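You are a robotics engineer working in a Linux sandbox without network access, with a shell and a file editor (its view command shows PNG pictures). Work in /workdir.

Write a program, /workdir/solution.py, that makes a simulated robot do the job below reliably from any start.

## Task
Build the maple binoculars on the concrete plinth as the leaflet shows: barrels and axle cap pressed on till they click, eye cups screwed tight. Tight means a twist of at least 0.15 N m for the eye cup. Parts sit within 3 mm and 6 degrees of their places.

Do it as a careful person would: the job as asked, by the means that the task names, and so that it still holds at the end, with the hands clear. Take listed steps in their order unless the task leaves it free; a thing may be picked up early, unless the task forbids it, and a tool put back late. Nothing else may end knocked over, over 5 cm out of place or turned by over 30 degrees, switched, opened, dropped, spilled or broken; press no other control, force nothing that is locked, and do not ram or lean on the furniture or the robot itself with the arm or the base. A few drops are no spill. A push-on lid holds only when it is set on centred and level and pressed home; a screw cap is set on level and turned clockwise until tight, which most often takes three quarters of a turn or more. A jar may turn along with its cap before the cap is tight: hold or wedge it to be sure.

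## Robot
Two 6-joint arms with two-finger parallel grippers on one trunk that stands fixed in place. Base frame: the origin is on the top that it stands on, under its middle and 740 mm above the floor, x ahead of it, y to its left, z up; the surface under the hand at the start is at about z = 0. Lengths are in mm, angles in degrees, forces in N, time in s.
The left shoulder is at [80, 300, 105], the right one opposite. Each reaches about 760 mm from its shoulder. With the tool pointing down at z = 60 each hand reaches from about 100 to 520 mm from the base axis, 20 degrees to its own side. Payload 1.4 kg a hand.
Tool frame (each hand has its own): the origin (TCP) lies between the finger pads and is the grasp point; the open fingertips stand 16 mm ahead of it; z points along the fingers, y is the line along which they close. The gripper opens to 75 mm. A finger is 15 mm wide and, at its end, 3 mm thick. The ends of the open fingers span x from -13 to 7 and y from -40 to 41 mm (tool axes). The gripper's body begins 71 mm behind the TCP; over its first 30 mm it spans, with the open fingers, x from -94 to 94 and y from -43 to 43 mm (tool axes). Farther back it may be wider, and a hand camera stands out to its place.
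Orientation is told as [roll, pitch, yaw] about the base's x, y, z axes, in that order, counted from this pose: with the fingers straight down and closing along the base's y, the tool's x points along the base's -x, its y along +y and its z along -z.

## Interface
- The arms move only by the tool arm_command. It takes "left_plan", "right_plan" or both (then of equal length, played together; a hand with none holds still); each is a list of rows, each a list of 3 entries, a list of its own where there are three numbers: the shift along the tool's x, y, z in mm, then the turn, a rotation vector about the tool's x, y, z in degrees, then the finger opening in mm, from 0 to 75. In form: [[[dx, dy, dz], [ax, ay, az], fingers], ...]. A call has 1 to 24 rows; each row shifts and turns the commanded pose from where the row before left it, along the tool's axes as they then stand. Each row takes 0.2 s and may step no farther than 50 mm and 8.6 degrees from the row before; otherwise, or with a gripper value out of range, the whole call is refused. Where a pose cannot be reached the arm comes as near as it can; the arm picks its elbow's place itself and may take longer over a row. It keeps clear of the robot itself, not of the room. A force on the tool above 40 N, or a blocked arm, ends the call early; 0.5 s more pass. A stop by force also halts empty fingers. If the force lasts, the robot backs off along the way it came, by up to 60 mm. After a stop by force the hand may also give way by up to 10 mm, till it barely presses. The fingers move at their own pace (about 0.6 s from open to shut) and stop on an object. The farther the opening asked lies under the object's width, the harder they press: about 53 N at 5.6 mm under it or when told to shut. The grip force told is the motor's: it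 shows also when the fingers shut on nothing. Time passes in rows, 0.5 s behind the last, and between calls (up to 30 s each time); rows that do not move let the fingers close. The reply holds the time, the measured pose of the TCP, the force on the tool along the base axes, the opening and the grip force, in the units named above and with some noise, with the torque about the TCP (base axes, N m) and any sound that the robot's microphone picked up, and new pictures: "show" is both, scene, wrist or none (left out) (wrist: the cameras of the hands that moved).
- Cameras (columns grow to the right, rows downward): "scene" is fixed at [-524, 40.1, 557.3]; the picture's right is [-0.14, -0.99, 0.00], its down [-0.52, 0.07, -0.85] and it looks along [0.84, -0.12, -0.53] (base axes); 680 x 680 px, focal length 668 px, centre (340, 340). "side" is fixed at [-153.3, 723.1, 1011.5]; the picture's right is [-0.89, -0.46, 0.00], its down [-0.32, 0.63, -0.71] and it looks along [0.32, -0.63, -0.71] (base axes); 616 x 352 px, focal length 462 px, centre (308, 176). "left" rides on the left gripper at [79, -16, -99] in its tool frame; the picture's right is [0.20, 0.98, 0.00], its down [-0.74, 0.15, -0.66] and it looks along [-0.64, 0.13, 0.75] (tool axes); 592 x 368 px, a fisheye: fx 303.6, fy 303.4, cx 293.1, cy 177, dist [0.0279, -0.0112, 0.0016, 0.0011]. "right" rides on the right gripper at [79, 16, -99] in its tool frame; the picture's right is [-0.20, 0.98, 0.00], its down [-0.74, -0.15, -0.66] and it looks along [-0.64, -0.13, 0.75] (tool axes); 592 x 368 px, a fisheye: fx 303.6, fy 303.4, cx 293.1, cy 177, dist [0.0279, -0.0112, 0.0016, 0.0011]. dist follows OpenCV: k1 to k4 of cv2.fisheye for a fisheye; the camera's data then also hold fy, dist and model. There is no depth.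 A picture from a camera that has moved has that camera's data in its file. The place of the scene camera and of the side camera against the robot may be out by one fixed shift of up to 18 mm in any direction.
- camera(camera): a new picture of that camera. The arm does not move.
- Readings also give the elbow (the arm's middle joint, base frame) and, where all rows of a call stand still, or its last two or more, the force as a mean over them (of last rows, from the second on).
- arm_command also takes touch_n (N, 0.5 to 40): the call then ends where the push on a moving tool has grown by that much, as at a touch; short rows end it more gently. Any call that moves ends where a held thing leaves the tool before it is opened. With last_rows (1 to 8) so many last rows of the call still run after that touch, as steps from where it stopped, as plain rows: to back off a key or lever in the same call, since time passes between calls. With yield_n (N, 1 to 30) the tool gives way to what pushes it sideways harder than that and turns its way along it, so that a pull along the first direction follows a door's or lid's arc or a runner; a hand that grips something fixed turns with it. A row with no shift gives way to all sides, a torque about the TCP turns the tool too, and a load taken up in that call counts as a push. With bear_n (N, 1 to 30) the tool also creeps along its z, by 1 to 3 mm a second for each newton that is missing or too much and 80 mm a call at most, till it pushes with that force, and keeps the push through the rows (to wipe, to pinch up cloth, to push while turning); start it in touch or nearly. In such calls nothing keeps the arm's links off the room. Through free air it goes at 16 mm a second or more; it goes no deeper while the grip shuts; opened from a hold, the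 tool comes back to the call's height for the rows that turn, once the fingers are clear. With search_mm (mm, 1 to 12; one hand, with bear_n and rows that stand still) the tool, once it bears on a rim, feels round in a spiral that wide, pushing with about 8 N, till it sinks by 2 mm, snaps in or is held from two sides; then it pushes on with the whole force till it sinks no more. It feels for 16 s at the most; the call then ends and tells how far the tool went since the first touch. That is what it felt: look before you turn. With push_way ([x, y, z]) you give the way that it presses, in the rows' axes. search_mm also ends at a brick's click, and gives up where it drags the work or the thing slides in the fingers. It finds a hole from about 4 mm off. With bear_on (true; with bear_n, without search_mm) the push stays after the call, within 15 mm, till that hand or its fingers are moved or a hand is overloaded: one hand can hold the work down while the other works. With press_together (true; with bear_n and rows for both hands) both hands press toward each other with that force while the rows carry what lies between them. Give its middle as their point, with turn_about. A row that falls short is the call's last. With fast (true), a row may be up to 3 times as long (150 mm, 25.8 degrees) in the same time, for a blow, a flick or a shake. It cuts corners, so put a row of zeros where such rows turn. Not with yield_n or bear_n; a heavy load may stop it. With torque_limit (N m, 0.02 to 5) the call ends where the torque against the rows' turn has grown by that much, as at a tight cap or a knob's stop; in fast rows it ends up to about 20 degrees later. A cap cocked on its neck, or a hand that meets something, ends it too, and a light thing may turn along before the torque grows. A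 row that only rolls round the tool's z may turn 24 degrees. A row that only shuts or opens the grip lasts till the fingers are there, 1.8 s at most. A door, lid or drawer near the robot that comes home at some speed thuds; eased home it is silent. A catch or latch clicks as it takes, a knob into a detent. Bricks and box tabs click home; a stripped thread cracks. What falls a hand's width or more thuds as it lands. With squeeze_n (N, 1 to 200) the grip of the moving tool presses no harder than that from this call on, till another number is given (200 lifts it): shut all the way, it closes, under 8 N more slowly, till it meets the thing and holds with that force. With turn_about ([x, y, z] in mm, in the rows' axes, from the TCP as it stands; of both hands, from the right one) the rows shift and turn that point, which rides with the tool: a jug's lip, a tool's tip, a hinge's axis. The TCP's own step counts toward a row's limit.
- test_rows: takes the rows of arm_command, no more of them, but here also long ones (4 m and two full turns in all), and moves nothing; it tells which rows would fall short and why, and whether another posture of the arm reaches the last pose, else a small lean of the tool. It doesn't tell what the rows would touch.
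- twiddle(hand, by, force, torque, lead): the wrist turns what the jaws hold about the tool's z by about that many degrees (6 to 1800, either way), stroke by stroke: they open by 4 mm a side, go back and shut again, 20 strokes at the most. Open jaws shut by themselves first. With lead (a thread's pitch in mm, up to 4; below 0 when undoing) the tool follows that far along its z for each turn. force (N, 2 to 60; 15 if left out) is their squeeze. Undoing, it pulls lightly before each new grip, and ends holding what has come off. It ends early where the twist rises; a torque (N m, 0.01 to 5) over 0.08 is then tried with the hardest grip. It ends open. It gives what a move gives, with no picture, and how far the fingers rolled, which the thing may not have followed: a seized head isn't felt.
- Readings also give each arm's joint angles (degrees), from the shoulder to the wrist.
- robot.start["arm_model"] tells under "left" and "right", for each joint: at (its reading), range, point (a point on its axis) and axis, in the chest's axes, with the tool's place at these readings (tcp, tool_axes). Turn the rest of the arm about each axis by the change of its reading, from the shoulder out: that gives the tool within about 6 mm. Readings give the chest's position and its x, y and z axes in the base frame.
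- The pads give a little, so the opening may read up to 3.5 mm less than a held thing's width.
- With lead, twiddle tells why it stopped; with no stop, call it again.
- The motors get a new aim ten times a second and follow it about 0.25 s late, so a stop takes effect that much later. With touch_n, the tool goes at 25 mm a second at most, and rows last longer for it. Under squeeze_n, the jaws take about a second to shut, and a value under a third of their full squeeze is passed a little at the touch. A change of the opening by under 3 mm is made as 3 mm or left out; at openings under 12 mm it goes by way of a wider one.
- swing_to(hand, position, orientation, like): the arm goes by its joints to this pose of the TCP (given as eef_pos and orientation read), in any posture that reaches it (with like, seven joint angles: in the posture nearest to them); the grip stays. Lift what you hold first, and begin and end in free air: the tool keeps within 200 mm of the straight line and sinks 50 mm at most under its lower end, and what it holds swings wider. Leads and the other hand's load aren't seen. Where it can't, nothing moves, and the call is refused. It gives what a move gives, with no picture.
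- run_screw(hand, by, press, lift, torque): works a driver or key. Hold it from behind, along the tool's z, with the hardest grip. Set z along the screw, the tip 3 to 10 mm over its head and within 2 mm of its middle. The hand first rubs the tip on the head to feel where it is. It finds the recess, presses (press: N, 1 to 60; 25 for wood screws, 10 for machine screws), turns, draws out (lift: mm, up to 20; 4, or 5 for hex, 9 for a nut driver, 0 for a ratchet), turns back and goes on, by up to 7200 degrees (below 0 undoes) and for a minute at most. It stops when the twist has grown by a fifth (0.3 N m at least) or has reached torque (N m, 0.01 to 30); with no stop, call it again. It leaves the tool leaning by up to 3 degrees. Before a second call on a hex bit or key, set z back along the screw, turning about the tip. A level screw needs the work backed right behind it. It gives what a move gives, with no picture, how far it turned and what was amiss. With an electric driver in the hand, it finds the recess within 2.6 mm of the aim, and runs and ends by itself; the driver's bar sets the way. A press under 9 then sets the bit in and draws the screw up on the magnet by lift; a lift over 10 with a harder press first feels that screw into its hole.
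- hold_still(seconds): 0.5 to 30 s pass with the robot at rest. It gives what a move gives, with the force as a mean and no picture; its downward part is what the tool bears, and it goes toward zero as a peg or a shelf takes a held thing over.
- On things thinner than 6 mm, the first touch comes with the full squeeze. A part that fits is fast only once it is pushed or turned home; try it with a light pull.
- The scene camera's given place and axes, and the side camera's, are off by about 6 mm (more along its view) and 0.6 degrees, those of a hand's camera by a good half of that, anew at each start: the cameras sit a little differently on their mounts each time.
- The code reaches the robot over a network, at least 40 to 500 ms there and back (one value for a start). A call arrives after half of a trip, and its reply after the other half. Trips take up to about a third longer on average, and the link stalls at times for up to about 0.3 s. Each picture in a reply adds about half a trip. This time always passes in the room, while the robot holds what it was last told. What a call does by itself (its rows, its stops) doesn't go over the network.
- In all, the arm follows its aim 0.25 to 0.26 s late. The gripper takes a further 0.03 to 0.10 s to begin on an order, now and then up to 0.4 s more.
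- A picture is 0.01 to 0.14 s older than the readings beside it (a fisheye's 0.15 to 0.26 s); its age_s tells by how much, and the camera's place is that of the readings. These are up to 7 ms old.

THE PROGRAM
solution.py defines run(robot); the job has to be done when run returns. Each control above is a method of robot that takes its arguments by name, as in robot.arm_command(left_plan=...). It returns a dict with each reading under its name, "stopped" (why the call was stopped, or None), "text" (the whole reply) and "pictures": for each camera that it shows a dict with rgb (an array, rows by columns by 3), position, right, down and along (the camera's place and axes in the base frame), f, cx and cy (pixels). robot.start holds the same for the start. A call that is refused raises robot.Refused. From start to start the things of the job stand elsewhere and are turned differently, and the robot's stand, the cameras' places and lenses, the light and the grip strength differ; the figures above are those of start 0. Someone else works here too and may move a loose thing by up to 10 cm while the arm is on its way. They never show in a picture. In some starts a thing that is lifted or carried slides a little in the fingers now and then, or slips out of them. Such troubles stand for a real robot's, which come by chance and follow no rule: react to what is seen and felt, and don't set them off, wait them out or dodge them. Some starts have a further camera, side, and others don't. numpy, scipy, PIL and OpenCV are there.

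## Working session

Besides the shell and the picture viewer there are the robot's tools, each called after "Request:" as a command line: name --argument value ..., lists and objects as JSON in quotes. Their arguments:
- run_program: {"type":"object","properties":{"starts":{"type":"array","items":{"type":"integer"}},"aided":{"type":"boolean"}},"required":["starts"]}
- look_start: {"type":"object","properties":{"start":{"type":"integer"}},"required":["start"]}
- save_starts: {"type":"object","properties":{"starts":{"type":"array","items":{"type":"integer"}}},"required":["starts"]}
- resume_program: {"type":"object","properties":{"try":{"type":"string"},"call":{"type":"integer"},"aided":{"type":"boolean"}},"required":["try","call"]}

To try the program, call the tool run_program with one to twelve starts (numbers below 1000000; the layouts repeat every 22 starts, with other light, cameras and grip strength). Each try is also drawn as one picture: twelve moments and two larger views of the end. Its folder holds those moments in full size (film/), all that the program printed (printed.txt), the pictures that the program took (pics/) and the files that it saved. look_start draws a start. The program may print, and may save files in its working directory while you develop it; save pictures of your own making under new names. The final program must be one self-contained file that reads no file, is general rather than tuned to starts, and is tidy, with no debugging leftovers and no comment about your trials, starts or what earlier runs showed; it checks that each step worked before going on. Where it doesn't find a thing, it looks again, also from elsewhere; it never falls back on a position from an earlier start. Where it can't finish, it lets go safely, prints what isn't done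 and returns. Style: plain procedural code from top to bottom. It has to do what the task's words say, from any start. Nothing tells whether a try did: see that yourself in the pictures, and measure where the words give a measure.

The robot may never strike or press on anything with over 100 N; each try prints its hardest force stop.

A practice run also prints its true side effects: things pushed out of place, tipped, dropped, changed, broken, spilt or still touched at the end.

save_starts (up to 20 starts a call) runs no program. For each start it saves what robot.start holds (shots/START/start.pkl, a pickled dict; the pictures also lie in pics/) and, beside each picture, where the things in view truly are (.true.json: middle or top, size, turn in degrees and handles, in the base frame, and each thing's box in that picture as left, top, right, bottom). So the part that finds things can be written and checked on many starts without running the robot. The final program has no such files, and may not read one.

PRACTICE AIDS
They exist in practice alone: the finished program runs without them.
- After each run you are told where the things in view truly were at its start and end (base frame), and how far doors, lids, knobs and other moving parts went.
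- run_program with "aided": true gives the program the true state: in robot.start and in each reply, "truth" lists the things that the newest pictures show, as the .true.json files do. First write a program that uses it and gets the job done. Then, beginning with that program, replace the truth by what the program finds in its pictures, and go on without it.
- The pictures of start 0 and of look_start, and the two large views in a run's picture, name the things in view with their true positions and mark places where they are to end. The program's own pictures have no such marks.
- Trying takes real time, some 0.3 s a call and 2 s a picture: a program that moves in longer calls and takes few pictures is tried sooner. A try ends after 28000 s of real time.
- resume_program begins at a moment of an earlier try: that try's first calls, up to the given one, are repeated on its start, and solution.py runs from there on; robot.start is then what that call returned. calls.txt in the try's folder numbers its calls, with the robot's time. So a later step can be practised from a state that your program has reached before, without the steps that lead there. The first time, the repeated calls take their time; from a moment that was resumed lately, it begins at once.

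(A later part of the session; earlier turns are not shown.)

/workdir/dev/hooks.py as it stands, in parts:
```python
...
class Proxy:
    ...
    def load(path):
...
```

Request:
run_program --starts '[120,121,122,123,124,125,126,127,128,129,130,131]'

```text
start 120: the program ran to its end; ended at 1756 s after 1005 calls; force stops 0; side effects: none; picture: runs/045_start120/film.png
truly, at the start (base frame, mm): concrete plinth middle [317.0, -218.0, 16.0], turned -94.0 degrees; axle bridge middle [412.0, -80.0, 37.0], turned -90.0 degrees; eyepiece yoke middle [470.0, -4.0, 6.0], turned -97.0 degrees; lens hood middle [231.0, -50.0, 17.0], turned 51.0 degrees; objective lens middle [319.0, 267.0, 8.0], turned 32.0 degrees; prism housing middle [100.0, -48.0, 39.0], turned -85.0 degrees; lens hood middle [342.0, -586.0, 17.0], turned -65.0 degrees; objective lens middle [223.0, -397.0, 8.0], turned -90.0 degrees; prism housing middle [407.0, -371.0, 39.0], turned -65.0 degrees; long eyepiece middle [164.0, -134.0, 13.0], turned 57.0 degrees; short eyepiece middle [481.0, -297.0, 7.0], turned -162.0 degrees; dioptre ring middle [271.0, -460.0, 6.0], turned -38.0 degrees; focus ring middle [494.0, 94.0, 7.0], turned -106.0 degrees; maple barrel middle [455.0, -225.0, 24.0], turned -99.0 degrees; eye cup middle [260.0, 63.0, 9.0], turned -176.0 degrees; maple barrel middle [170.0, -256.0, 24.0], turned 54.0 degrees
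truly, at the end (base frame, mm): concrete plinth middle [317.0, -218.0, 16.0], turned -94.0 degrees; axle bridge middle [318.0, -218.0, 137.0], turned -93.0 degrees; eyepiece yoke middle [319.0, -218.0, 147.0], turned -93.0 degrees; lens hood middle [321.0, -166.0, 39.0], turned -6.0 degrees; objective lens middle [322.0, -166.0, 56.0], turned -104.0 degrees; prism housing middle [315.0, -263.0, 149.0], turned -97.0 degrees; lens hood middle [315.0, -270.0, 39.0], turned 0.0 degrees; objective lens middle [315.0, -270.0, 56.0], turned -5.0 degrees; prism housing middle [321.0, -173.0, 149.0], turned 83.0 degrees; long eyepiece middle [320.0, -186.0, 166.0], turned -8.0 degrees; short eyepiece middle [317.0, -250.0, 172.0], turned -135.0 degrees; dioptre ring middle [317.0, -250.0, 159.0], turned 108.0 degrees; focus ring middle [318.0, -218.0, 159.0], turned -88.0 degrees; maple barrel middle [321.0, -166.0, 86.0], turned -104.0 degrees; eye cup middle [319.0, -186.0, 188.0], turned -13.0 degrees; maple barrel middle [315.0, -270.0, 86.0], turned -124.0 degrees
The binoculars are built.

start 121: the program ran to its end; ended at 1884 s after 1044 calls; force stops 0; side effects: none; picture: runs/045_start121/film.png
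truly, at the start (base frame, mm): concrete plinth middle [363.0, -217.0, 16.0], turned -43.0 degrees; axle bridge middle [360.0, -16.0, 37.0], turned -63.0 degrees; eyepiece yoke middle [447.0, -142.0, 6.0], turned 104.0 degrees; lens hood middle [282.0, -407.0, 17.0], turned -143.0 degrees; objective lens middle [269.0, -76.0, 8.0], turned -94.0 degrees; prism housing middle [300.0, 262.0, 39.0], turned -99.0 degrees; lens hood middle [501.0, -314.0, 17.0], turned -54.0 degrees; objective lens middle [385.0, -395.0, 8.0], turned 39.0 degrees; prism housing middle [574.0, -200.0, 39.0], turned -80.0 degrees; long eyepiece middle [256.0, -330.0, 13.0], turned 41.0 degrees; short eyepiece middle [626.0, -313.0, 7.0], turned -152.0 degrees; dioptre ring middle [496.0, -439.0, 6.0], turned -112.0 degrees; focus ring middle [106.0, -20.0, 7.0], turned 106.0 degrees; maple barrel middle [86.0, 111.0, 24.0], turned 80.0 degrees; eye cup middle [144.0, -88.0, 9.0], turned -77.0 degrees; maple barrel middle [602.0, -413.0, 24.0], turned -43.0 degrees
truly, at the end (base frame, mm): concrete plinth middle [363.0, -217.0, 16.0], turned -43.0 degrees; axle bridge middle [364.0, -216.0, 137.0], turned 137.0 degrees; eyepiece yoke middle [364.0, -216.0, 148.0], turned -41.0 degrees; lens hood middle [401.0, -252.0, 39.0], turned -168.0 degrees; objective lens middle [401.0, -252.0, 56.0], turned -157.0 degrees; prism housing middle [330.0, -184.0, 149.0], turned 133.0 degrees; lens hood middle [325.0, -181.0, 39.0], turned -37.0 degrees; objective lens middle [325.0, -181.0, 56.0], turned 56.0 degrees; prism housing middle [397.0, -247.0, 149.0], turned -46.0 degrees; long eyepiece middle [340.0, -195.0, 166.0], turned -44.0 degrees; short eyepiece middle [388.0, -238.0, 172.0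], turned -164.0 degrees; dioptre ring middle [388.0, -237.0, 159.0], turned -114.0 degrees; focus ring middle [364.0, -216.0, 160.0], turned -86.0 degrees; maple barrel middle [401.0, -252.0, 86.0], turned -4.0 degrees; eye cup middle [388.0, -237.0, 188.0], turned -46.0 degrees; maple barrel middle [325.0, -181.0, 86.0], turned -109.0 degrees
The binoculars are built.

start 122: the program ran to its end; ended at 2134 s after 1005 calls; force stops 0; side effects: none; picture: runs/045_start122/film.png
truly, at the start (base frame, mm): concrete plinth middle [365.0, -215.0, 16.0], turned -45.0 degrees; axle bridge middle [277.0, 183.0, 37.0], turned -3.0 degrees; eyepiece yoke middle [507.0, -106.0, 6.0], turned -54.0 degrees; lens hood middle [336.0, -358.0, 17.0], turned -69.0 degrees; objective lens middle [86.0, -48.0, 8.0], turned -149.0 degrees; prism housing middle [231.0, 27.0, 39.0], turned -98.0 degrees; lens hood middle [717.0, -470.0, 17.0], turned 3.0 degrees; objective lens middle [585.0, -214.0, 8.0], turned -21.0 degrees; prism housing middle [531.0, -372.0, 39.0], turned 134.0 degrees; long eyepiece middle [170.0, 130.0, 13.0], turned 63.0 degrees; short eyepiece middle [405.0, -438.0, 7.0], turned -157.0 degrees; dioptre ring middle [286.0, -264.0, 6.0], turned 49.0 degrees; focus ring middle [427.0, -107.0, 7.0], turned -24.0 degrees; maple barrel middle [279.0, -71.0, 24.0], turned -87.0 degrees; eye cup middle [158.0, -176.0, 9.0], turned -15.0 degrees; maple barrel middle [377.0, -3.0, 24.0], turned 77.0 degrees
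truly, at the end (base frame, mm): concrete plinth middle [365.0, -214.0, 16.0], turned -45.0 degrees; axle bridge middle [366.0, -214.0, 137.0], turned -43.0 degrees; eyepiece yoke middle [366.0, -214.0, 147.0], turned -42.0 degrees; lens hood middle [328.0, -178.0, 39.0], turned -55.0 degrees; objective lens middle [403.0, -251.0, 56.0], turned 66.0 degrees; prism housing middle [333.0, -182.0, 149.0], turned 133.0 degrees; lens hood middle [403.0, -250.0, 39.0], turned -63.0 degrees; objective lens middle [328.0, -177.0, 56.0], turned -26.0 degrees; prism housing middle [398.0, -246.0, 149.0], turned -48.0 degrees; long eyepiece middle [342.0, -192.0, 166.0], turned -39.0 degrees; short eyepiece middle [389.0, -235.0, 172.0], turned -122.0 degrees; dioptre ring middle [389.0, -235.0, 159.0], turned -15.0 degrees; focus ring middle [365.0, -214.0, 159.0], turned -45.0 degrees; maple barrel middle [328.0, -178.0, 86.0], turned -91.0 degrees; eye cup middle [342.0, -192.0, 188.0], turned 35.0 degrees; maple barrel middle [403.0, -250.0, 86.0], turned -168.0 degrees
The binoculars are built.

start 123: the program ran to its end; ended at 1807 s after 947 calls; force stops 0; side effects: none; picture: runs/045_start123/film.png
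truly, at the start (base frame, mm): concrete plinth middle [319.0, -222.0, 16.0], turned 85.0 degrees; axle bridge middle [252.0, -25.0, 37.0], turned 55.0 degrees; eyepiece yoke middle [473.0, -159.0, 6.0], turned 121.0 degrees; lens hood middle [111.0, -41.0, 17.0], turned -137.0 degrees; objective lens middle [369.0, -24.0, 8.0], turned 58.0 degrees; prism housing middle [168.0, 86.0, 39.0], turned -157.0 degrees; lens hood middle [375.0, -382.0, 17.0], turned -112.0 degrees; objective lens middle [562.0, -295.0, 8.0], turned -54.0 degrees; prism housing middle [661.0, -258.0, 39.0], turned 160.0 degrees; long eyepiece middle [495.0, -91.0, 13.0], turned 160.0 degrees; short eyepiece middle [584.0, -180.0, 7.0], turned 13.0 degrees; dioptre ring middle [475.0, -405.0, 6.0], turned 139.0 degrees; focus ring middle [312.0, 96.0, 7.0], turned -22.0 degrees; maple barrel middle [226.0, 168.0, 24.0], turned 168.0 degrees; eye cup middle [79.0, 131.0, 9.0], turned 179.0 degrees; maple barrel middle [458.0, -337.0, 38.0], turned -48.0 degrees
truly, at the end (base frame, mm): concrete plinth middle [319.0, -222.0, 16.0], turned 85.0 degrees; axle bridge middle [319.0, -222.0, 137.0], turned 85.0 degrees; eyepiece yoke middle [319.0, -222.0, 148.0], turned -94.0 degrees; lens hood middle [324.0, -170.0, 39.0], turned 70.0 degrees; objective lens middle [325.0, -170.0, 56.0], turned -27.0 degrees; prism housing middle [314.0, -267.0, 149.0], turned -98.0 degrees; lens hood middle [314.0, -274.0, 39.0], turned -127.0 degrees; objective lens middle [314.0, -274.0, 56.0], turned -30.0 degrees; prism housing middle [324.0, -177.0, 149.0], turned 80.0 degrees; long eyepiece middle [317.0, -254.0, 166.0], turned -155.0 degrees; short eyepiece middle [321.0, -190.0, 172.0], turned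 39.0 degrees; dioptre ring middle [321.0, -190.0, 159.0], turned -149.0 degrees; focus ring middle [319.0, -222.0, 160.0], turned -37.0 degrees; maple barrel middle [324.0, -170.0, 86.0], turned -114.0 degrees; eye cup middle [316.0, -254.0, 188.0], turned -131.0 degrees; maple barrel middle [314.0, -274.0, 86.0], turned -44.0 degrees
Trying again: the right arm was stopped on its way.
Trying again: the barrel has slipped out.
Trying again: the lens is not where it was.
The binoculars are built.

start 124: the program ran to its end; ended at 1540 s after 954 calls; force stops 0; side effects: none; picture: runs/045_start124/film.png
truly, at the start (base frame, mm): concrete plinth middle [375.0, -205.0, 16.0], turned -40.0 degrees; axle bridge middle [286.0, -43.0, 37.0], turned 34.0 degrees; eyepiece yoke middle [479.0, -287.0, 6.0], turned 43.0 degrees; lens hood middle [195.0, -345.0, 17.0], turned -146.0 degrees; objective lens middle [395.0, 177.0, 8.0], turned 159.0 degrees; prism housing middle [483.0, -118.0, 39.0], turned -22.0 degrees; lens hood middle [361.0, -388.0, 17.0], turned -141.0 degrees; objective lens middle [219.0, -247.0, 8.0], turned 78.0 degrees; prism housing middle [605.0, -565.0, 39.0], turned 60.0 degrees; long eyepiece middle [182.0, -5.0, 13.0], turned -6.0 degrees; short eyepiece middle [672.0, -374.0, 7.0], turned -108.0 degrees; dioptre ring middle [473.0, -444.0, 6.0], turned -81.0 degrees; focus ring middle [120.0, 96.0, 7.0], turned -12.0 degrees; maple barrel middle [125.0, -61.0, 24.0], turned 107.0 degrees; eye cup middle [228.0, 98.0, 9.0], turned -178.0 degrees; maple barrel middle [559.0, -323.0, 38.0], turned -21.0 degrees
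truly, at the end (base frame, mm): concrete plinth middle [375.0, -205.0, 16.0], turned -40.0 degrees; axle bridge middle [376.0, -204.0, 137.0], turned -40.0 degrees; eyepiece yoke middle [376.0, -204.0, 148.0], turned -38.0 degrees; lens hood middle [415.0, -238.0, 39.0], turned 145.0 degrees; objective lens middle [415.0, -238.0, 56.0], turned 158.0 degrees; prism housing middle [410.0, -234.0, 149.0], turned -43.0 degrees; lens hood middle [336.0, -171.0, 39.0], turned -127.0 degrees; objective lens middle [336.0, -171.0, 56.0], turned -2.0 degrees; prism housing middle [341.0, -175.0, 149.0], turned 137.0 degrees; long eyepiece middle [351.0, -184.0, 166.0], turned -144.0 degrees; short eyepiece middle [400.0, -224.0, 172.0], turned -122.0 degrees; dioptre ring middle [400.0, -224.0, 159.0], turned -84.0 degrees; focus ring middle [375.0, -204.0, 160.0], turned -125.0 degrees; maple barrel middle [336.0, -171.0, 86.0], turned -33.0 degrees; eye cup middle [351.0, -184.0, 188.0], turned -34.0 degrees; maple barrel middle [415.0, -238.0, 86.0], turned -2.0 degrees
Trying again: the lens hood is not where it was.
The binoculars are built.

start 125: the program ran to its end; ended at 1966 s after 1095 calls; force stops 0; side effects: none; picture: runs/045_start125/film.png
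truly, at the start (base frame, mm): concrete plinth middle [265.0, -117.0, 16.0], turned -44.0 degrees; axle bridge middle [277.0, 23.0, 37.0], turned -45.0 degrees; eyepiece yoke middle [428.0, -248.0, 6.0], turned -146.0 degrees; lens hood middle [218.0, -294.0, 17.0], turned -111.0 degrees; objective lens middle [119.0, 178.0, 8.0], turned 84.0 degrees; prism housing middle [75.0, -112.0, 39.0], turned -22.0 degrees; lens hood middle [153.0, -234.0, 17.0], turned -43.0 degrees; objective lens middle [436.0, -385.0, 8.0], turned -101.0 degrees; prism housing middle [610.0, -278.0, 39.0], turned -95.0 degrees; long eyepiece middle [344.0, 46.0, 13.0], turned 22.0 degrees; short eyepiece middle [280.0, -343.0, 7.0], turned -152.0 degrees; dioptre ring middle [355.0, -82.0, 6.0], turned -18.0 degrees; focus ring middle [382.0, 1.0, 7.0], turned 105.0 degrees; maple barrel middle [183.0, 106.0, 24.0], turned -80.0 degrees; eye cup middle [163.0, -9.0, 9.0], turned 123.0 degrees; maple barrel middle [431.0, -524.0, 24.0], turned -115.0 degrees
truly, at the end (base frame, mm): concrete plinth middle [265.0, -117.0, 16.0], turned -44.0 degrees; axle bridge middle [265.0, -116.0, 137.0], turned 136.0 degrees; eyepiece yoke middle [265.0, -116.0, 148.0], turned 137.0 degrees; lens hood middle [228.0, -80.0, 39.0], turned -17.0 degrees; objective lens middle [302.0, -152.0, 56.0], turned -19.0 degrees; prism housing middle [232.0, -84.0, 149.0], turned 132.0 degrees; lens hood middle [302.0, -152.0, 39.0], turned -87.0 degrees; objective lens middle [228.0, -80.0, 56.0], turned -27.0 degrees; prism housing middle [298.0, -148.0, 149.0], turned -48.0 degrees; long eyepiece middle [241.0, -94.0, 166.0], turned 98.0 degrees; short eyepiece middle [288.0, -137.0, 172.0], turned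 153.0 degrees; dioptre ring middle [288.0, -138.0, 159.0], turned 58.0 degrees; focus ring middle [265.0, -116.0, 160.0], turned 109.0 degrees; maple barrel middle [302.0, -152.0, 86.0], turned -60.0 degrees; eye cup middle [288.0, -138.0, 188.0], turned -164.0 degrees; maple barrel middle [228.0, -80.0, 86.0], turned -100.0 degrees
The binoculars are built.

start 126: the program ran to its end; ended at 1928 s after 1053 calls; force stops 0; side effects: none; picture: runs/045_start126/film.png
truly, at the start (base frame, mm): concrete plinth middle [218.0, -153.0, 16.0], turned -23.0 degrees; axle bridge middle [436.0, -30.0, 37.0], turned 73.0 degrees; eyepiece yoke middle [401.0, -355.0, 6.0], turned -173.0 degrees; lens hood middle [261.0, -286.0, 17.0], turned 151.0 degrees; objective lens middle [316.0, -26.0, 8.0], turned -34.0 degrees; prism housing middle [381.0, 248.0, 39.0], turned -178.0 degrees; lens hood middle [418.0, -452.0, 17.0], turned -123.0 degrees; objective lens middle [218.0, -373.0, 8.0], turned 121.0 degrees; prism housing middle [97.0, -520.0, 39.0], turned -82.0 degrees; long eyepiece middle [383.0, 178.0, 13.0], turned 77.0 degrees; short eyepiece middle [226.0, -458.0, 7.0], turned -47.0 degrees; dioptre ring middle [424.0, -549.0, 6.0], turned 153.0 degrees; focus ring middle [185.0, 173.0, 7.0], turned 69.0 degrees; maple barrel middle [135.0, -12.0, 24.0], turned -57.0 degrees; eye cup middle [481.0, 148.0, 9.0], turned -178.0 degrees; maple barrel middle [395.0, -192.0, 24.0], turned 64.0 degrees
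truly, at the end (base frame, mm): concrete plinth middle [218.0, -153.0, 16.0], turned -23.0 degrees; axle bridge middle [218.0, -152.0, 137.0], turned -23.0 degrees; eyepiece yoke middle [218.0, -152.0, 148.0], turned 158.0 degrees; lens hood middle [266.0, -173.0, 39.0], turned -112.0 degrees; objective lens middle [171.0, -131.0, 56.0], turned -40.0 degrees; prism housing middle [260.0, -171.0, 149.0], turned -27.0 degrees; lens hood middle [170.0, -132.0, 39.0], turned -69.0 degrees; objective lens middle [266.0, -173.0, 56.0], turned 118.0 degrees; prism housing middle [177.0, -134.0, 149.0], turned 153.0 degrees; long eyepiece middle [189.0, -140.0, 166.0], turned 6.0 degrees; short eyepiece middle [248.0, -165.0, 172.0], turned 96.0 degrees; dioptre ring middle [248.0, -165.0, 159.0], turned -174.0 degrees; focus ring middle [218.0, -152.0, 160.0], turned 1.0 degrees; maple barrel middle [266.0, -173.0, 86.0], turned 112.0 degrees; eye cup middle [248.0, -164.0, 188.0], turned -169.0 degrees; maple barrel middle [170.0, -132.0, 86.0], turned -171.0 degrees
Trying again: the right arm was stopped on its way.
Trying again: the barrel has slipped out.
The binoculars are built.

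start 127: the program ran to its end; ended at 1812 s after 959 calls; force stops 0; side effects: none; picture: runs/045_start127/film.png
truly, at the start (base frame, mm): concrete plinth middle [388.0, -239.0, 16.0], turned -48.0 degrees; axle bridge middle [302.0, -26.0, 37.0], turned -35.0 degrees; eyepiece yoke middle [630.0, -294.0, 6.0], turned -42.0 degrees; lens hood middle [426.0, -86.0, 17.0], turned -132.0 degrees; objective lens middle [160.0, -195.0, 8.0], turned -121.0 degrees; prism housing middle [225.0, -101.0, 39.0], turned 116.0 degrees; lens hood middle [270.0, -401.0, 17.0], turned 61.0 degrees; objective lens middle [283.0, -308.0, 8.0], turned -49.0 degrees; prism housing middle [431.0, -508.0, 39.0], turned -124.0 degrees; long eyepiece middle [225.0, -224.0, 13.0], turned 94.0 degrees; short eyepiece middle [370.0, -444.0, 7.0], turned -156.0 degrees; dioptre ring middle [598.0, -399.0, 6.0], turned -142.0 degrees; focus ring middle [163.0, -11.0, 7.0], turned 84.0 degrees; maple barrel middle [225.0, 148.0, 24.0], turned -158.0 degrees; eye cup middle [54.0, -116.0, 9.0], turned 74.0 degrees; maple barrel middle [504.0, -165.0, 24.0], turned -3.0 degrees
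truly, at the end (base frame, mm): concrete plinth middle [388.0, -239.0, 16.0], turned -48.0 degrees; axle bridge middle [389.0, -239.0, 137.0], turned -47.0 degrees; eyepiece yoke middle [389.0, -238.0, 147.0], turned -46.0 degrees; lens hood middle [353.0, -200.0, 39.0], turned -160.0 degrees; objective lens middle [424.0, -276.0, 56.0], turned -111.0 degrees; prism housing middle [419.0, -272.0, 149.0], turned -51.0 degrees; lens hood middle [424.0, -277.0, 39.0], turned 130.0 degrees; objective lens middle [354.0, -200.0, 56.0], turned -116.0 degrees; prism housing middle [358.0, -205.0, 149.0], turned 130.0 degrees; long eyepiece middle [367.0, -215.0, 166.0], turned 108.0 degrees; short eyepiece middle [411.0, -261.0, 172.0], turned -102.0 degrees; dioptre ring middle [411.0, -261.0, 159.0], turned -146.0 degrees; focus ring middle [389.0, -238.0, 159.0], turned -61.0 degrees; maple barrel middle [424.0, -277.0, 86.0], turned -102.0 degrees; eye cup middle [411.0, -261.0, 188.0], turned -178.0 degrees; maple barrel middle [353.0, -200.0, 86.0], turned -106.0 degrees
The binoculars are built.

start 128: the program ran to its end; ended at 2030 s after 1246 calls; force stops 0; side effects: none; picture: runs/045_start128/film.png
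truly, at the start (base frame, mm): concrete plinth middle [257.0, -93.0, 16.0], turned 28.0 degrees; axle bridge middle [448.0, 15.0, 37.0], turned -113.0 degrees; eyepiece yoke middle [443.0, -143.0, 6.0], turned 166.0 degrees; lens hood middle [413.0, 169.0, 17.0], turned -62.0 degrees; objective lens middle [262.0, 66.0, 8.0], turned -82.0 degrees; prism housing middle [156.0, 130.0, 39.0], turned 60.0 degrees; lens hood middle [399.0, -453.0, 17.0], turned 12.0 degrees; objective lens middle [595.0, -391.0, 8.0], turned 138.0 degrees; prism housing middle [295.0, -433.0, 39.0], turned 147.0 degrees; long eyepiece middle [326.0, 215.0, 13.0], turned -134.0 degrees; short eyepiece middle [374.0, -384.0, 7.0], turned -148.0 degrees; dioptre ring middle [440.0, -382.0, 6.0], turned -70.0 degrees; focus ring middle [485.0, 207.0, 7.0], turned 150.0 degrees; maple barrel middle [318.0, -290.0, 24.0], turned 60.0 degrees; eye cup middle [387.0, 269.0, 9.0], turned 171.0 degrees; maple barrel middle [178.0, -258.0, 24.0], turned 116.0 degrees
truly, at the end (base frame, mm): concrete plinth middle [257.0, -93.0, 16.0], turned 28.0 degrees; axle bridge middle [257.0, -93.0, 137.0], turned -152.0 degrees; eyepiece yoke middle [257.0, -93.0, 147.0], turned -150.0 degrees; lens hood middle [302.0, -69.0, 39.0], turned -113.0 degrees; objective lens middle [211.0, -117.0, 56.0], turned -32.0 degrees; prism housing middle [297.0, -72.0, 149.0], turned 24.0 degrees; lens hood middle [211.0, -117.0, 39.0], turned 104.0 degrees; objective lens middle [303.0, -69.0, 56.0], turned 166.0 degrees; prism housing middle [216.0, -114.0, 149.0], turned -155.0 degrees; long eyepiece middle [229.0, -108.0, 166.0], turned -114.0 degrees; short eyepiece middle [284.0, -78.0, 172.0], turned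 -39.0 degrees; dioptre ring middle [284.0, -78.0, 159.0], turned -22.0 degrees; focus ring middle [256.0, -93.0, 159.0], turned 49.0 degrees; maple barrel middle [211.0, -117.0, 86.0], turned -84.0 degrees; eye cup middle [285.0, -77.0, 188.0], turned 174.0 degrees; maple barrel middle [302.0, -69.0, 86.0], turned -81.0 degrees
Trying again: the lens hood does not go on.
Trying again: the axle cap is not where it was.
The binoculars are built.

start 129: the program ran to its end; ended at 1002 s after 623 calls; force stops 0; side effects: none; picture: runs/045_start129/film.png
truly, at the start (base frame, mm): concrete plinth middle [413.0, -288.0, 16.0], turned -45.0 degrees; axle bridge middle [256.0, 47.0, 37.0], turned -173.0 degrees; eyepiece yoke middle [578.0, -297.0, 6.0], turned -64.0 degrees; lens hood middle [322.0, -66.0, 17.0], turned -126.0 degrees; objective lens middle [66.0, 70.0, 8.0], turned -16.0 degrees; prism housing middle [239.0, 209.0, 39.0], turned 37.0 degrees; lens hood middle [304.0, -380.0, 17.0], turned 179.0 degrees; objective lens middle [584.0, -590.0, 8.0], turned 82.0 degrees; prism housing middle [689.0, -413.0, 39.0], turned -132.0 degrees; long eyepiece middle [189.0, 119.0, 13.0], turned -7.0 degrees; short eyepiece middle [576.0, -207.0, 7.0], turned -58.0 degrees; dioptre ring middle [710.0, -308.0, 6.0], turned -58.0 degrees; focus ring middle [192.0, -105.0, 7.0], turned 172.0 degrees; maple barrel middle [195.0, -227.0, 24.0], turned -119.0 degrees; eye cup middle [312.0, -170.0, 9.0], turned -44.0 degrees; maple barrel middle [455.0, -155.0, 24.0], turned -109.0 degrees
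truly, at the end (base frame, mm): concrete plinth middle [413.0, -288.0, 16.0], turned -45.0 degrees; axle bridge middle [414.0, -287.0, 137.0], turned 134.0 degrees; eyepiece yoke middle [414.0, -287.0, 148.0], turned -45.0 degrees; lens hood middle [377.0, -250.0, 39.0], turned -148.0 degrees; objective lens middle [377.0, -251.0, 56.0], turned -139.0 degrees; prism housing middle [446.0, -320.0, 149.0], turned -45.0 degrees; lens hood middle [451.0, -324.0, 39.0], turned -107.0 degrees; objective lens middle [451.0, -325.0, 56.0], turned 137.0 degrees; prism housing middle [382.0, -255.0, 149.0], turned 135.0 degrees; long eyepiece middle [189.0, 119.0, 13.0], turned -7.0 degrees; short eyepiece middle [576.0, -207.0, 7.0], turned -58.0 degrees; dioptre ring middle [59.0, 185.0, 6.0], turned -161.0 degrees; focus ring middle [414.0, -287.0, 160.0], turned 27.0 degrees; maple barrel middle [377.0, -250.0, 86.0], turned 100.0 degrees; eye cup middle [312.0, -170.0, 9.0], turned -44.0 degrees; maple barrel middle [451.0, -324.0, 86.0], turned -37.0 degrees
Trying again: the right arm was stopped on its way.
Trying again: the barrel has slipped out.
Trying again: the right arm was stopped on its way.
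Trying again: the barrel has slipped out.
Trying again: the right arm was stopped on its way.
Trying again: the dioptre ring has slipped out.
Trying again: the dioptre ring cannot be got at.
Trying again: the dioptre ring cannot be got at.
Trying again: the dioptre ring cannot be got at.
Trying again: the dioptre ring cannot be got at.
Trying again: the dioptre ring cannot be got at.
Trying again: the dioptre ring cannot be got at.
Trying again: the dioptre ring cannot be got at.
Trying again: the dioptre ring cannot be got at.
Trying again: the dioptre ring cannot be got at.
Trying again: the dioptre ring cannot be got at.
Stopping: too many tries have failed.
Not done: dioptre ring, axle cap, long eyepiece, short eyepiece, eye cup, eye cup.

start 130: the program ran to its end; ended at 1681 s after 1010 calls; force stops 0; side effects: none; picture: runs/045_start130/film.png
truly, at the start (base frame, mm): concrete plinth middle [365.0, -215.0, 16.0], turned -45.0 degrees; axle bridge middle [351.0, -18.0, 37.0], turned -26.0 degrees; eyepiece yoke middle [684.0, -511.0, 6.0], turned 117.0 degrees; lens hood middle [186.0, -202.0, 17.0], turned 100.0 degrees; objective lens middle [198.0, 201.0, 8.0], turned -12.0 degrees; prism housing middle [173.0, -17.0, 39.0], turned -160.0 degrees; lens hood middle [668.0, -297.0, 17.0], turned -41.0 degrees; objective lens middle [535.0, -257.0, 8.0], turned 13.0 degrees; prism housing middle [551.0, -373.0, 39.0], turned 106.0 degrees; long eyepiece middle [258.0, 82.0, 13.0], turned 102.0 degrees; short eyepiece middle [415.0, -140.0, 7.0], turned -148.0 degrees; dioptre ring middle [518.0, -188.0, 6.0], turned 143.0 degrees; focus ring middle [134.0, 64.0, 7.0], turned -127.0 degrees; maple barrel middle [282.0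, -328.0, 24.0], turned -144.0 degrees; eye cup middle [114.0, -129.0, 9.0], turned 122.0 degrees; maple barrel middle [418.0, -375.0, 24.0], turned 31.0 degrees
truly, at the end (base frame, mm): concrete plinth middle [365.0, -215.0, 16.0], turned -45.0 degrees; axle bridge middle [366.0, -215.0, 137.0], turned -44.0 degrees; eyepiece yoke middle [366.0, -214.0, 147.0], turned 136.0 degrees; lens hood middle [329.0, -178.0, 39.0], turned 134.0 degrees; objective lens middle [403.0, -251.0, 56.0], turned -97.0 degrees; prism housing middle [333.0, -182.0, 149.0], turned 132.0 degrees; lens hood middle [402.0, -251.0, 39.0], turned -70.0 degrees; objective lens middle [329.0, -178.0, 56.0], turned 7.0 degrees; prism housing middle [398.0, -247.0, 149.0], turned -48.0 degrees; long eyepiece middle [343.0, -193.0, 166.0], turned 17.0 degrees; short eyepiece middle [389.0, -237.0, 172.0], turned -94.0 degrees; dioptre ring middle [389.0, -237.0, 159.0], turned 138.0 degrees; focus ring middle [366.0, -215.0, 159.0], turned 131.0 degrees; maple barrel middle [329.0, -178.0, 86.0], turned -79.0 degrees; eye cup middle [388.0, -237.0, 188.0], turned 133.0 degrees; maple barrel middle [402.0, -251.0, 86.0], turned -119.0 degrees
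Trying again: the grip on the yoke has failed.
The binoculars are built.

start 131: the program ran to its end; ended at 1783 s after 1030 calls; force stops 0; side effects: none; picture: runs/045_start131/film.png
truly, at the start (base frame, mm): concrete plinth middle [374.0, -213.0, 16.0], turned -44.0 degrees; axle bridge middle [316.0, -27.0, 37.0], turned 138.0 degrees; eyepiece yoke middle [486.0, -405.0, 6.0], turned 164.0 degrees; lens hood middle [294.0, -344.0, 17.0], turned -141.0 degrees; objective lens middle [197.0, -195.0, 8.0], turned -167.0 degrees; prism housing middle [183.0, -45.0, 39.0], turned 87.0 degrees; lens hood middle [447.0, -551.0, 17.0], turned -113.0 degrees; objective lens middle [668.0, -331.0, 8.0], turned 164.0 degrees; prism housing middle [531.0, -192.0, 39.0], turned 146.0 degrees; long eyepiece middle [420.0, -51.0, 13.0], turned -151.0 degrees; short eyepiece middle [324.0, -277.0, 7.0], turned -176.0 degrees; dioptre ring middle [386.0, -458.0, 6.0], turned -162.0 degrees; focus ring middle [271.0, 233.0, 7.0], turned -79.0 degrees; maple barrel middle [128.0, 119.0, 24.0], turned -177.0 degrees; eye cup middle [228.0, 79.0, 9.0], turned -24.0 degrees; maple barrel middle [595.0, -274.0, 24.0], turned -73.0 degrees
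truly, at the end (base frame, mm): concrete plinth middle [374.0, -212.0, 16.0], turned -44.0 degrees; axle bridge middle [375.0, -212.0, 137.0], turned -43.0 degrees; eyepiece yoke middle [375.0, -212.0, 147.0], turned 138.0 degrees; lens hood middle [337.0, -176.0, 39.0], turned -166.0 degrees; objective lens middle [338.0, -176.0, 56.0], turned 89.0 degrees; prism housing middle [407.0, -244.0, 149.0], turned -48.0 degrees; lens hood middle [412.0, -248.0, 39.0], turned -81.0 degrees; objective lens middle [412.0, -249.0, 56.0], turned 136.0 degrees; prism housing middle [342.0, -180.0, 149.0], turned 133.0 degrees; long eyepiece middle [351.0, -190.0, 166.0], turned 156.0 degrees; short eyepiece middle [398.0, -233.0, 172.0], turned 144.0 degrees; dioptre ring middle [398.0, -233.0, 159.0], turned -133.0 degrees; focus ring middle [375.0, -212.0, 159.0], turned 116.0 degrees; maple barrel middle [412.0, -248.0, 86.0], turned -55.0 degrees; eye cup middle [351.0, -190.0, 188.0], turned 130.0 degrees; maple barrel middle [337.0, -176.0, 86.0], turned -150.0 degrees
Trying again: the axle cap is not where it was.
The binoculars are built.
```

View /workdir/runs/045_start129/film.png

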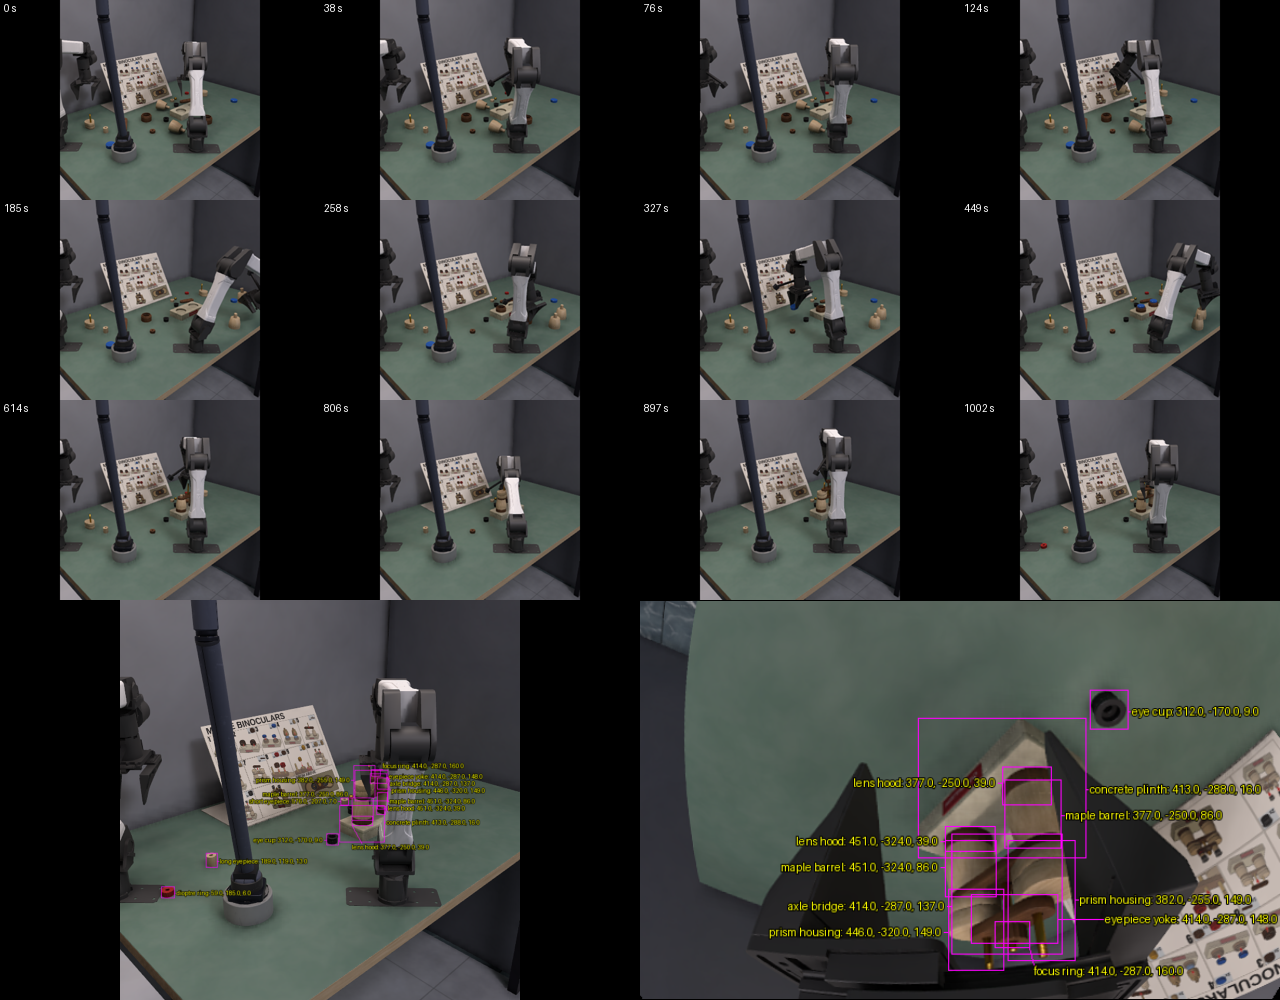

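```bash
cd /workdir; cp solution.py /workdir/dev/final_A.py; ls runs/045_start129 runs/045_start129/film; ls runs/045_start129/pics | tail -30; tail -60 runs/045_start129/calls.txt | cut -c1-220
```

```text
runs/045_start129:
calls.txt
film
film.png
pics
printed.txt
solution.py

runs/045_start129/film:
00_0s.png
01_38s.png
02_76s.png
03_124s.png
04_185s.png
05_258s.png
06_327s.png
07_449s.png
08_614s.png
09_806s.png
10_897s.png
11_1002s.png
605_right.json
605_right.png
608_right.json
608_right.png
611_right.json
611_right.png
614_right.json
614_right.png
619_right.json
619_right.png
622_right.json
622_right.png
625_right.json
625_right.png
628_right.json
628_right.png
630_right.json
630_right.png
636_right.json
636_right.png
638_right.json
638_right.png
640_right.json
640_right.png
648_right.json
648_right.png
654_right.json
654_right.png
661_right.json
661_right.png
564 894.0 s camera
565 894.9 s swing_to
566 896.1 s arm_command
567 897.4 s arm_command
568 897.5 s camera
569 898.9 s arm_command
570 900.1 s arm_command
571 900.2 s camera
572 901.8 s arm_command
573 903.2 s arm_command
574 903.3 s camera
575 904.9 s arm_command
576 906.1 s arm_command
577 906.2 s camera
578 907.6 s arm_command
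579 907.7 s camera
580 909.6 s arm_command
581 911.9 s arm_command
582 913.1 s arm_command
583 913.9 s swing_to
584 916.1 s arm_command
585 916.2 s camera
586 921.5 s arm_command
587 921.6 s camera
588 925.1 s arm_command
589 925.2 s camera
590 927.3 s arm_command
591 928.4 s swing_to
592 930.0 s arm_command
593 931.4 s arm_command
594 932.9 s arm_command
595 934.2 s arm_command
596 935.4 s arm_command
597 935.5 s camera
598 939.0 s arm_command
599 939.9 s swing_to
600 945.3 s arm_command
601 948.3 s arm_command
602 948.5 s camera
603 949.4 s swing_to
604 949.9 s arm_command
605 950.7 s swing_to
606 952.1 s arm_command
607 953.5 s arm_command
608 959.3 s arm_command
609 959.5 s camera
610 962.4 s swing_to
611 963.8 s arm_command
612 967.1 s arm_command
613 970.5 s arm_command
614 973.8 s arm_command
615 977.1 s arm_command
616 980.5 s arm_command
617 983.8 s arm_command
618 987.2 s arm_command
619 990.0 s swing_to
620 991.5 s arm_command
621 994.9 s arm_command
622 1000.4 s arm_command
623 1002.2 s arm_command
```

```bash
cd /workdir; python3 - <<'E'
import cv2,glob,numpy as np
ims=[]
for s in range(120,132):
    if s==129: continue
    p=sorted(glob.glob(f'runs/045_start{s}/pics/*.png'),key=lambda f:int(f.split('/')[-1].split('_')[0]))[-1]
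    im=cv2.imread(p);cv2.putText(im,str(s)+' '+p.split('/')[-1],(4,18),0,.6,(0,255,255),2);ims.append(cv2.resize(im,(444,276)))
ims.append(np.zeros_like(ims[0]))
cv2.imwrite('/tmp/ends.png',np.vstack([np.hstack(ims[i:i+3]) for i in range(0,12,3)]))
E
for f in runs/0[3-4]*/log.txt; do grep -n "slipped out" $f | while IFS=: read n rest; do p=$(head -n $n $f | grep " pick \(right\|left\)" | tail -1 | cut -c1-110); k=$(head -n $n $f | grep -c " pick \(right\|left\)"); echo "$(dirname $f | cut -c6-) pick#$k $p || $(echo $rest | cut -c1-60)"; done; done | grep -v "^04[12]" | cut -c1-210
```

```text
035_start27 pick#2 [67]  pick right barrel2 at [ 323. -346.] slant 102 w 56 cost 10.3 tilt -27 q [-32.  29. 101.  70. -26.  23.]  || [81] PRINT Trying again: the barrel has slipped out.
035_start27 pick#3 [84]  pick right barrel2 at [ 418. -299.] slant 100 w 56 cost 6.7 tilt 50 q [-17.   3. 131.  17. -43. -51.] -> || [97] PRINT Trying again: the barrel has slipped out.
035_start34 pick#3 [127]  pick right eye cup17 at [ 713. -242.] slant 83 w 26 cost 11.3 tilt 42 q [  5.  58.  53.  24.  -7. -27.] || [143] PRINT Trying again: the eye cup has slipped out.
038_start24 pick#11 [334]  pick right barrel11 at [ 326. -580.] slant 0 w 16 cost 3.3 tilt 17 q [-47.  19.  95.  50.   0.  -1.] -> || [346] PRINT Trying again: the barrel has slipped out.
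038_start30 pick#8 [272]  pick right barrel3 at [ 227. -631.] slant 0 w 16 cost 2.7 tilt 17 q [-62.  16.  98.  49.   0.  -1.] ->  || [286] PRINT Trying again: the barrel has slipped out.
038_start34 pick#9 [342]  pick right barrel1 at [ 187. -435.] slant 0 w 16 cost 3.2 tilt 17 q [-49. -22. 134.  62. -15. -63.] ->  || [356] PRINT Trying again: the barrel has slipped out.
039_start20 pick#9 [283]  pick right bridge2 at [344. -23.] slant 0 w 42 cost 4.5 tilt 17 q [45. 31. 89. 55. 15. 70.] -> [ 361. - || [298] PRINT Trying again: the bridge has slipped out.
039_start20 pick#17 [529]  pick right axle cap17 at [454. -87.] slant 0 w 16 cost 6.7 tilt 25 q [30. 31. 92. 34.  6. 14.] -> [ 362 || [543] PRINT Trying again: the axle cap has slipped out.
039_start21 pick#17 [879]  pick right axle cap16 at [ 587. -513.] slant 0 w 16 cost 7.2 tilt 35 q [-23.  47.  67.  32.  -4.  -6.]  || [900] PRINT Trying again: the axle cap has slipped out.
039_start21 pick#24 [1029]  pick right short eyepiece8 at [ 315. -280.] slant 1 w 24 cost 7.5 tilt 35 q [-10.  -2. 133.  46. -35.  || [1048] PRINT Trying again: the short eyepiece has slipped ou
039_start22 pick#11 [375]  pick right bridge1 at [315. -19.] slant 0 w 42 cost 4.5 tilt 17 q [ 46.  25.  97.  53. -17. -71.] -> [2 || [389] PRINT Trying again: the bridge has slipped out.
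039_start22 pick#17 [637]  pick right dioptre ring11 at [ 536. -326.] slant 0 w 26 cost 8.3 tilt 25 q [-4. 35. 83. 37. -2. -4.] -> || [655] PRINT Trying again: the dioptre ring has slipped out.
039_start23 pick#3 [90]  pick right lens hood3 at [ 354. -366.] slant 0 w 56 cost 5.6 tilt 17 q [-12.   6. 121.  37.   1.   3.] - || [106] PRINT Trying again: the lens hood has slipped out.
039_start23 pick#17 [571]  pick right dioptre ring15 at [ 338. -541.] slant 0 w 26 cost 7.2 tilt 25 q [-38.  13. 116.  28.   9.  2 || [589] PRINT Trying again: the dioptre ring has slipped out.
039_start24 pick#7 [926]  pick right lens7 at [170. -10.] slant 0 w 41 cost 5.6 tilt 17 q [ 68.   6. 121.  36.  -3.  -6.] -> [ 30 || [944] PRINT Trying again: the lens has slipped out.
039_start24 pick#12 [1100]  pick right bridge8 at [ 447. -168.] slant 0 w 42 cost 4.7 tilt 17 q [20. 32. 89. 53. 14. 62.] -> [ 267 || [1112] PRINT Trying again: the bridge has slipped out.
039_start24 pick#15 [1180]  pick left prism housing0 at [326.  48.] slant 0 w 48 cost 11.7 tilt 10 q [-42.  24.  98.  58.  -9. -87 || [1195] PRINT Trying again: the prism housing has slipped out
039_start25 pick#4 [111]  pick right lens hood1 at [277. -44.] slant 0 w 56 cost 5.7 tilt 17 q [ 50.  14. 111.  42.   9.  34.] -> || [126] PRINT Trying again: the lens hood has slipped out.
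039_start25 pick#5 [129]  pick right lens hood11 at [ 226. -297.] slant 0 w 56 cost 6.0 tilt 17 q [  5. -22. 144.  52.  15.  64.] || [145] PRINT Trying again: the lens hood has slipped out.
039_start25 pick#22 [964]  pick right dioptre ring16 at [ 514. -296.] slant 0 w 26 cost 8.9 tilt 35 q [ -4.  26. 102.  22. -18. -2 || [980] PRINT Trying again: the dioptre ring has slipped out.
039_start27 pick#17 [584]  pick right dioptre ring15 at [ 511. -319.] slant 0 w 26 cost 6.5 tilt 25 q [-3. 28. 95. 32. -1. -2.] -> || [602] PRINT Trying again: the dioptre ring has slipped out.
039_start27 pick#21 [728]  pick right long eyepiece9 at [318.  48.] slant 0 w 24 cost 5.0 tilt 25 q [53. 24. 99. 32. -3. -6.] -> [ || [742] PRINT Trying again: the long eyepiece has slipped out.
039_start31 pick#13 [524]  pick right yoke3 at [ 420. -173.] slant 0 w 30 cost 7.0 tilt 35 q [ 10.  23. 103.  49. -35. -81.] -> [  || [539] PRINT Trying again: the yoke has slipped out.
039_start31 pick#18 [1046]  pick right dioptre ring15 at [ 504. -348.] slant 0 w 26 cost 8.1 tilt 25 q [-7. 27. 97. 32. -3. -7.] - || [1063] PRINT Trying again: the dioptre ring has slipped out.
039_start32 pick#14 [519]  pick right focus ring14 at [495.  96.] slant 0 w 26 cost 8.7 tilt 35 q [42. 54. 55. 37. -2. -2.] -> [ 3 || [537] PRINT Trying again: the focus ring has slipped out.
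039_start32 pick#20 [707]  pick right short eyepiece15 at [ 486. -295.] slant 0 w 24 cost 7.2 tilt 35 q [ -6.  24. 105.  29. -26.  || [719] PRINT Trying again: the short eyepiece has slipped out
039_start37 pick#20 [687]  pick right short eyepiece7 at [ 269. -342.] slant 0 w 24 cost 7.9 tilt 25 q [-21. -13. 139.  50. -24. - || [705] PRINT Trying again: the short eyepiece has slipped out
039_start37 pick#23 [892]  pick right eye cup9 at [ 552. -211.] slant 0 w 31 cost 5.1 tilt 25 q [10. 38. 77. 40. -2. -5.] -> [234. || [906] PRINT Trying again: the eye cup has slipped out.
039_start39 pick#7 [295]  pick right lens5 at [ 285. -306.] slant 0 w 41 cost 5.6 tilt 17 q [ -5.  -9. 136.  47. -15. -64.] -> [  || [310] PRINT Trying again: the lens has slipped out.
039_start39 pick#13 [538]  pick right prism housing7 at [ 428. -514.] slant 0 w 48 cost 5.3 tilt 17 q [-32.  36.  79.  65. -17. -8 || [555] PRINT Trying again: the prism housing has slipped out.
039_start40 pick#10 [336]  pick right prism housing2 at [ 290. -427.] slant 0 w 48 cost 4.0 tilt 17 q [-28.  -3. 131.  36.   2.    || [355] PRINT Trying again: the prism housing has slipped out.
039_start40 pick#20 [794]  pick right long eyepiece13 at [321. 219.] slant 0 w 24 cost 7.2 tilt 44 q [ 56.  53.  57.  37. -32. -39 || [810] PRINT Trying again: the long eyepiece has slipped out.
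040_start44 pick#11 [376]  pick right bridge1 at [316. -20.] slant 0 w 42 cost 4.5 tilt 10 q [ 49.  27.  95.  55. -10. -68.] -> [2 || [388] PRINT Trying again: the bridge has slipped out.
040_start44 pick#18 [635]  pick right axle cap14 at [ 438. -282.] slant 0 w 16 cost 6.5 tilt 25 q [  1.  15. 113.  28.  -6. -13.]  || [652] PRINT Trying again: the axle cap has slipped out.
040_start46 pick#16 [473]  pick right prism housing1 at [ 363. -121.] slant 0 w 48 cost 7.1 tilt 17 q [  29.   23.  100.   62.  -1 || [487] PRINT Trying again: the prism housing has slipped out.
040_start48 pick#11 [422]  pick right prism housing4 at [ 257. -299.] slant 0 w 48 cost 6.3 tilt 10 q [ -1. -11. 137.  45.  -0.  - || [438] PRINT Trying again: the prism housing has slipped out.
040_start50 pick#10 [336]  pick right bridge2 at [ 464. -101.] slant 0 w 42 cost 5.2 tilt 17 q [27. 44. 67. 70. 16. 90.] -> [ 367. || [348] PRINT Trying again: the bridge has slipped out.
040_start51 pick#16 [469]  pick left focus ring14 at [499. 489.] slant 0 w 26 cost 6.7 tilt 25 q [23. 39. 79. 38.  3.  7.] -> [391 || [481] PRINT Trying again: the focus ring has slipped out.
040_start52 pick#16 [506]  pick right focus ring15 at [ 123. -622.] slant 0 w 26 cost 7.0 tilt 25 q [-74.   6. 123.  32.  18.  43. || [523] PRINT Trying again: the focus ring has slipped out.
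040_start53 pick#11 [449]  pick right prism housing1 at [ 270. -273.] slant 0 w 48 cost 5.3 tilt 25 q [  -3.   -8.  134.   58.  -2 || [463] PRINT Trying again: the prism housing has slipped out.
040_start56 pick#8 [297]  pick right barrel13 at [ 87. 110.] slant 0 w 16 cost 2.8 tilt 25 q [ 84.  18.  96.  42.  -9. -19.] -> [ || [311] PRINT Trying again: the barrel has slipped out.
040_start56 pick#20 [715]  pick right short eyepiece14 at [ 406. -435.] slant 0 w 24 cost 6.2 tilt 25 q [-20.  13. 116.  27.   4.  || [729] PRINT Trying again: the short eyepiece has slipped out
040_start57 pick#15 [435]  pick right dioptre ring12 at [ 475. -411.] slant 0 w 26 cost 7.0 tilt 25 q [-15.  23. 102.  30.   0.    || [450] PRINT Trying again: the dioptre ring has slipped out.
040_start58 pick#10 [324]  pick right bridge1 at [273. -41.] slant 0 w 42 cost 3.9 tilt 17 q [ 51.  11. 115.  37.   4.  17.] -> [  || [341] PRINT Trying again: the bridge has slipped out.
040_start63 pick#3 [84]  pick right lens hood8 at [316. -65.] slant 0 w 56 cost 5.6 tilt 17 q [ 44.  11. 113.  39.   4.  13.] ->  || [103] PRINT Trying again: the lens hood has slipped out.
040_start65 pick#6 [363]  pick right lens15 at [ 188. -198.] slant 0 w 41 cost 5.7 tilt 17 q [ 42. -22. 144.  58.  16.  87.] -> [ || [376] PRINT Trying again: the lens has slipped out.
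043_start73 pick#11 [326]  pick left barrel5 at [279. 553.] slant 0 w 16 cost 3.0 tilt 25 q [ 47.   4. 114.  37.   1.   4.] -> [44 || [338] PRINT Trying again: the barrel has slipped out.
```

```bash
cd /workdir; python3 - <<'E'
import cv2,glob,numpy as np,json
ps=sorted(glob.glob('runs/045_start129/pics/*.png'),key=lambda f:int(f.split('/')[-1].split('_')[0]))[-8:]
ims=[]
for p in ps:
    im=cv2.imread(p);j=json.load(open(p[:-3]+'json'));cv2.putText(im,p.split('/')[-1]+str(np.round(j['position'])),(4,18),0,.6,(0,255,255),2);ims.append(im)
cv2.imwrite('/tmp/a.png',np.vstack([np.hstack(ims[i:i+2]) for i in range(0,8,2)]))
E
```

```text
(no output)
```

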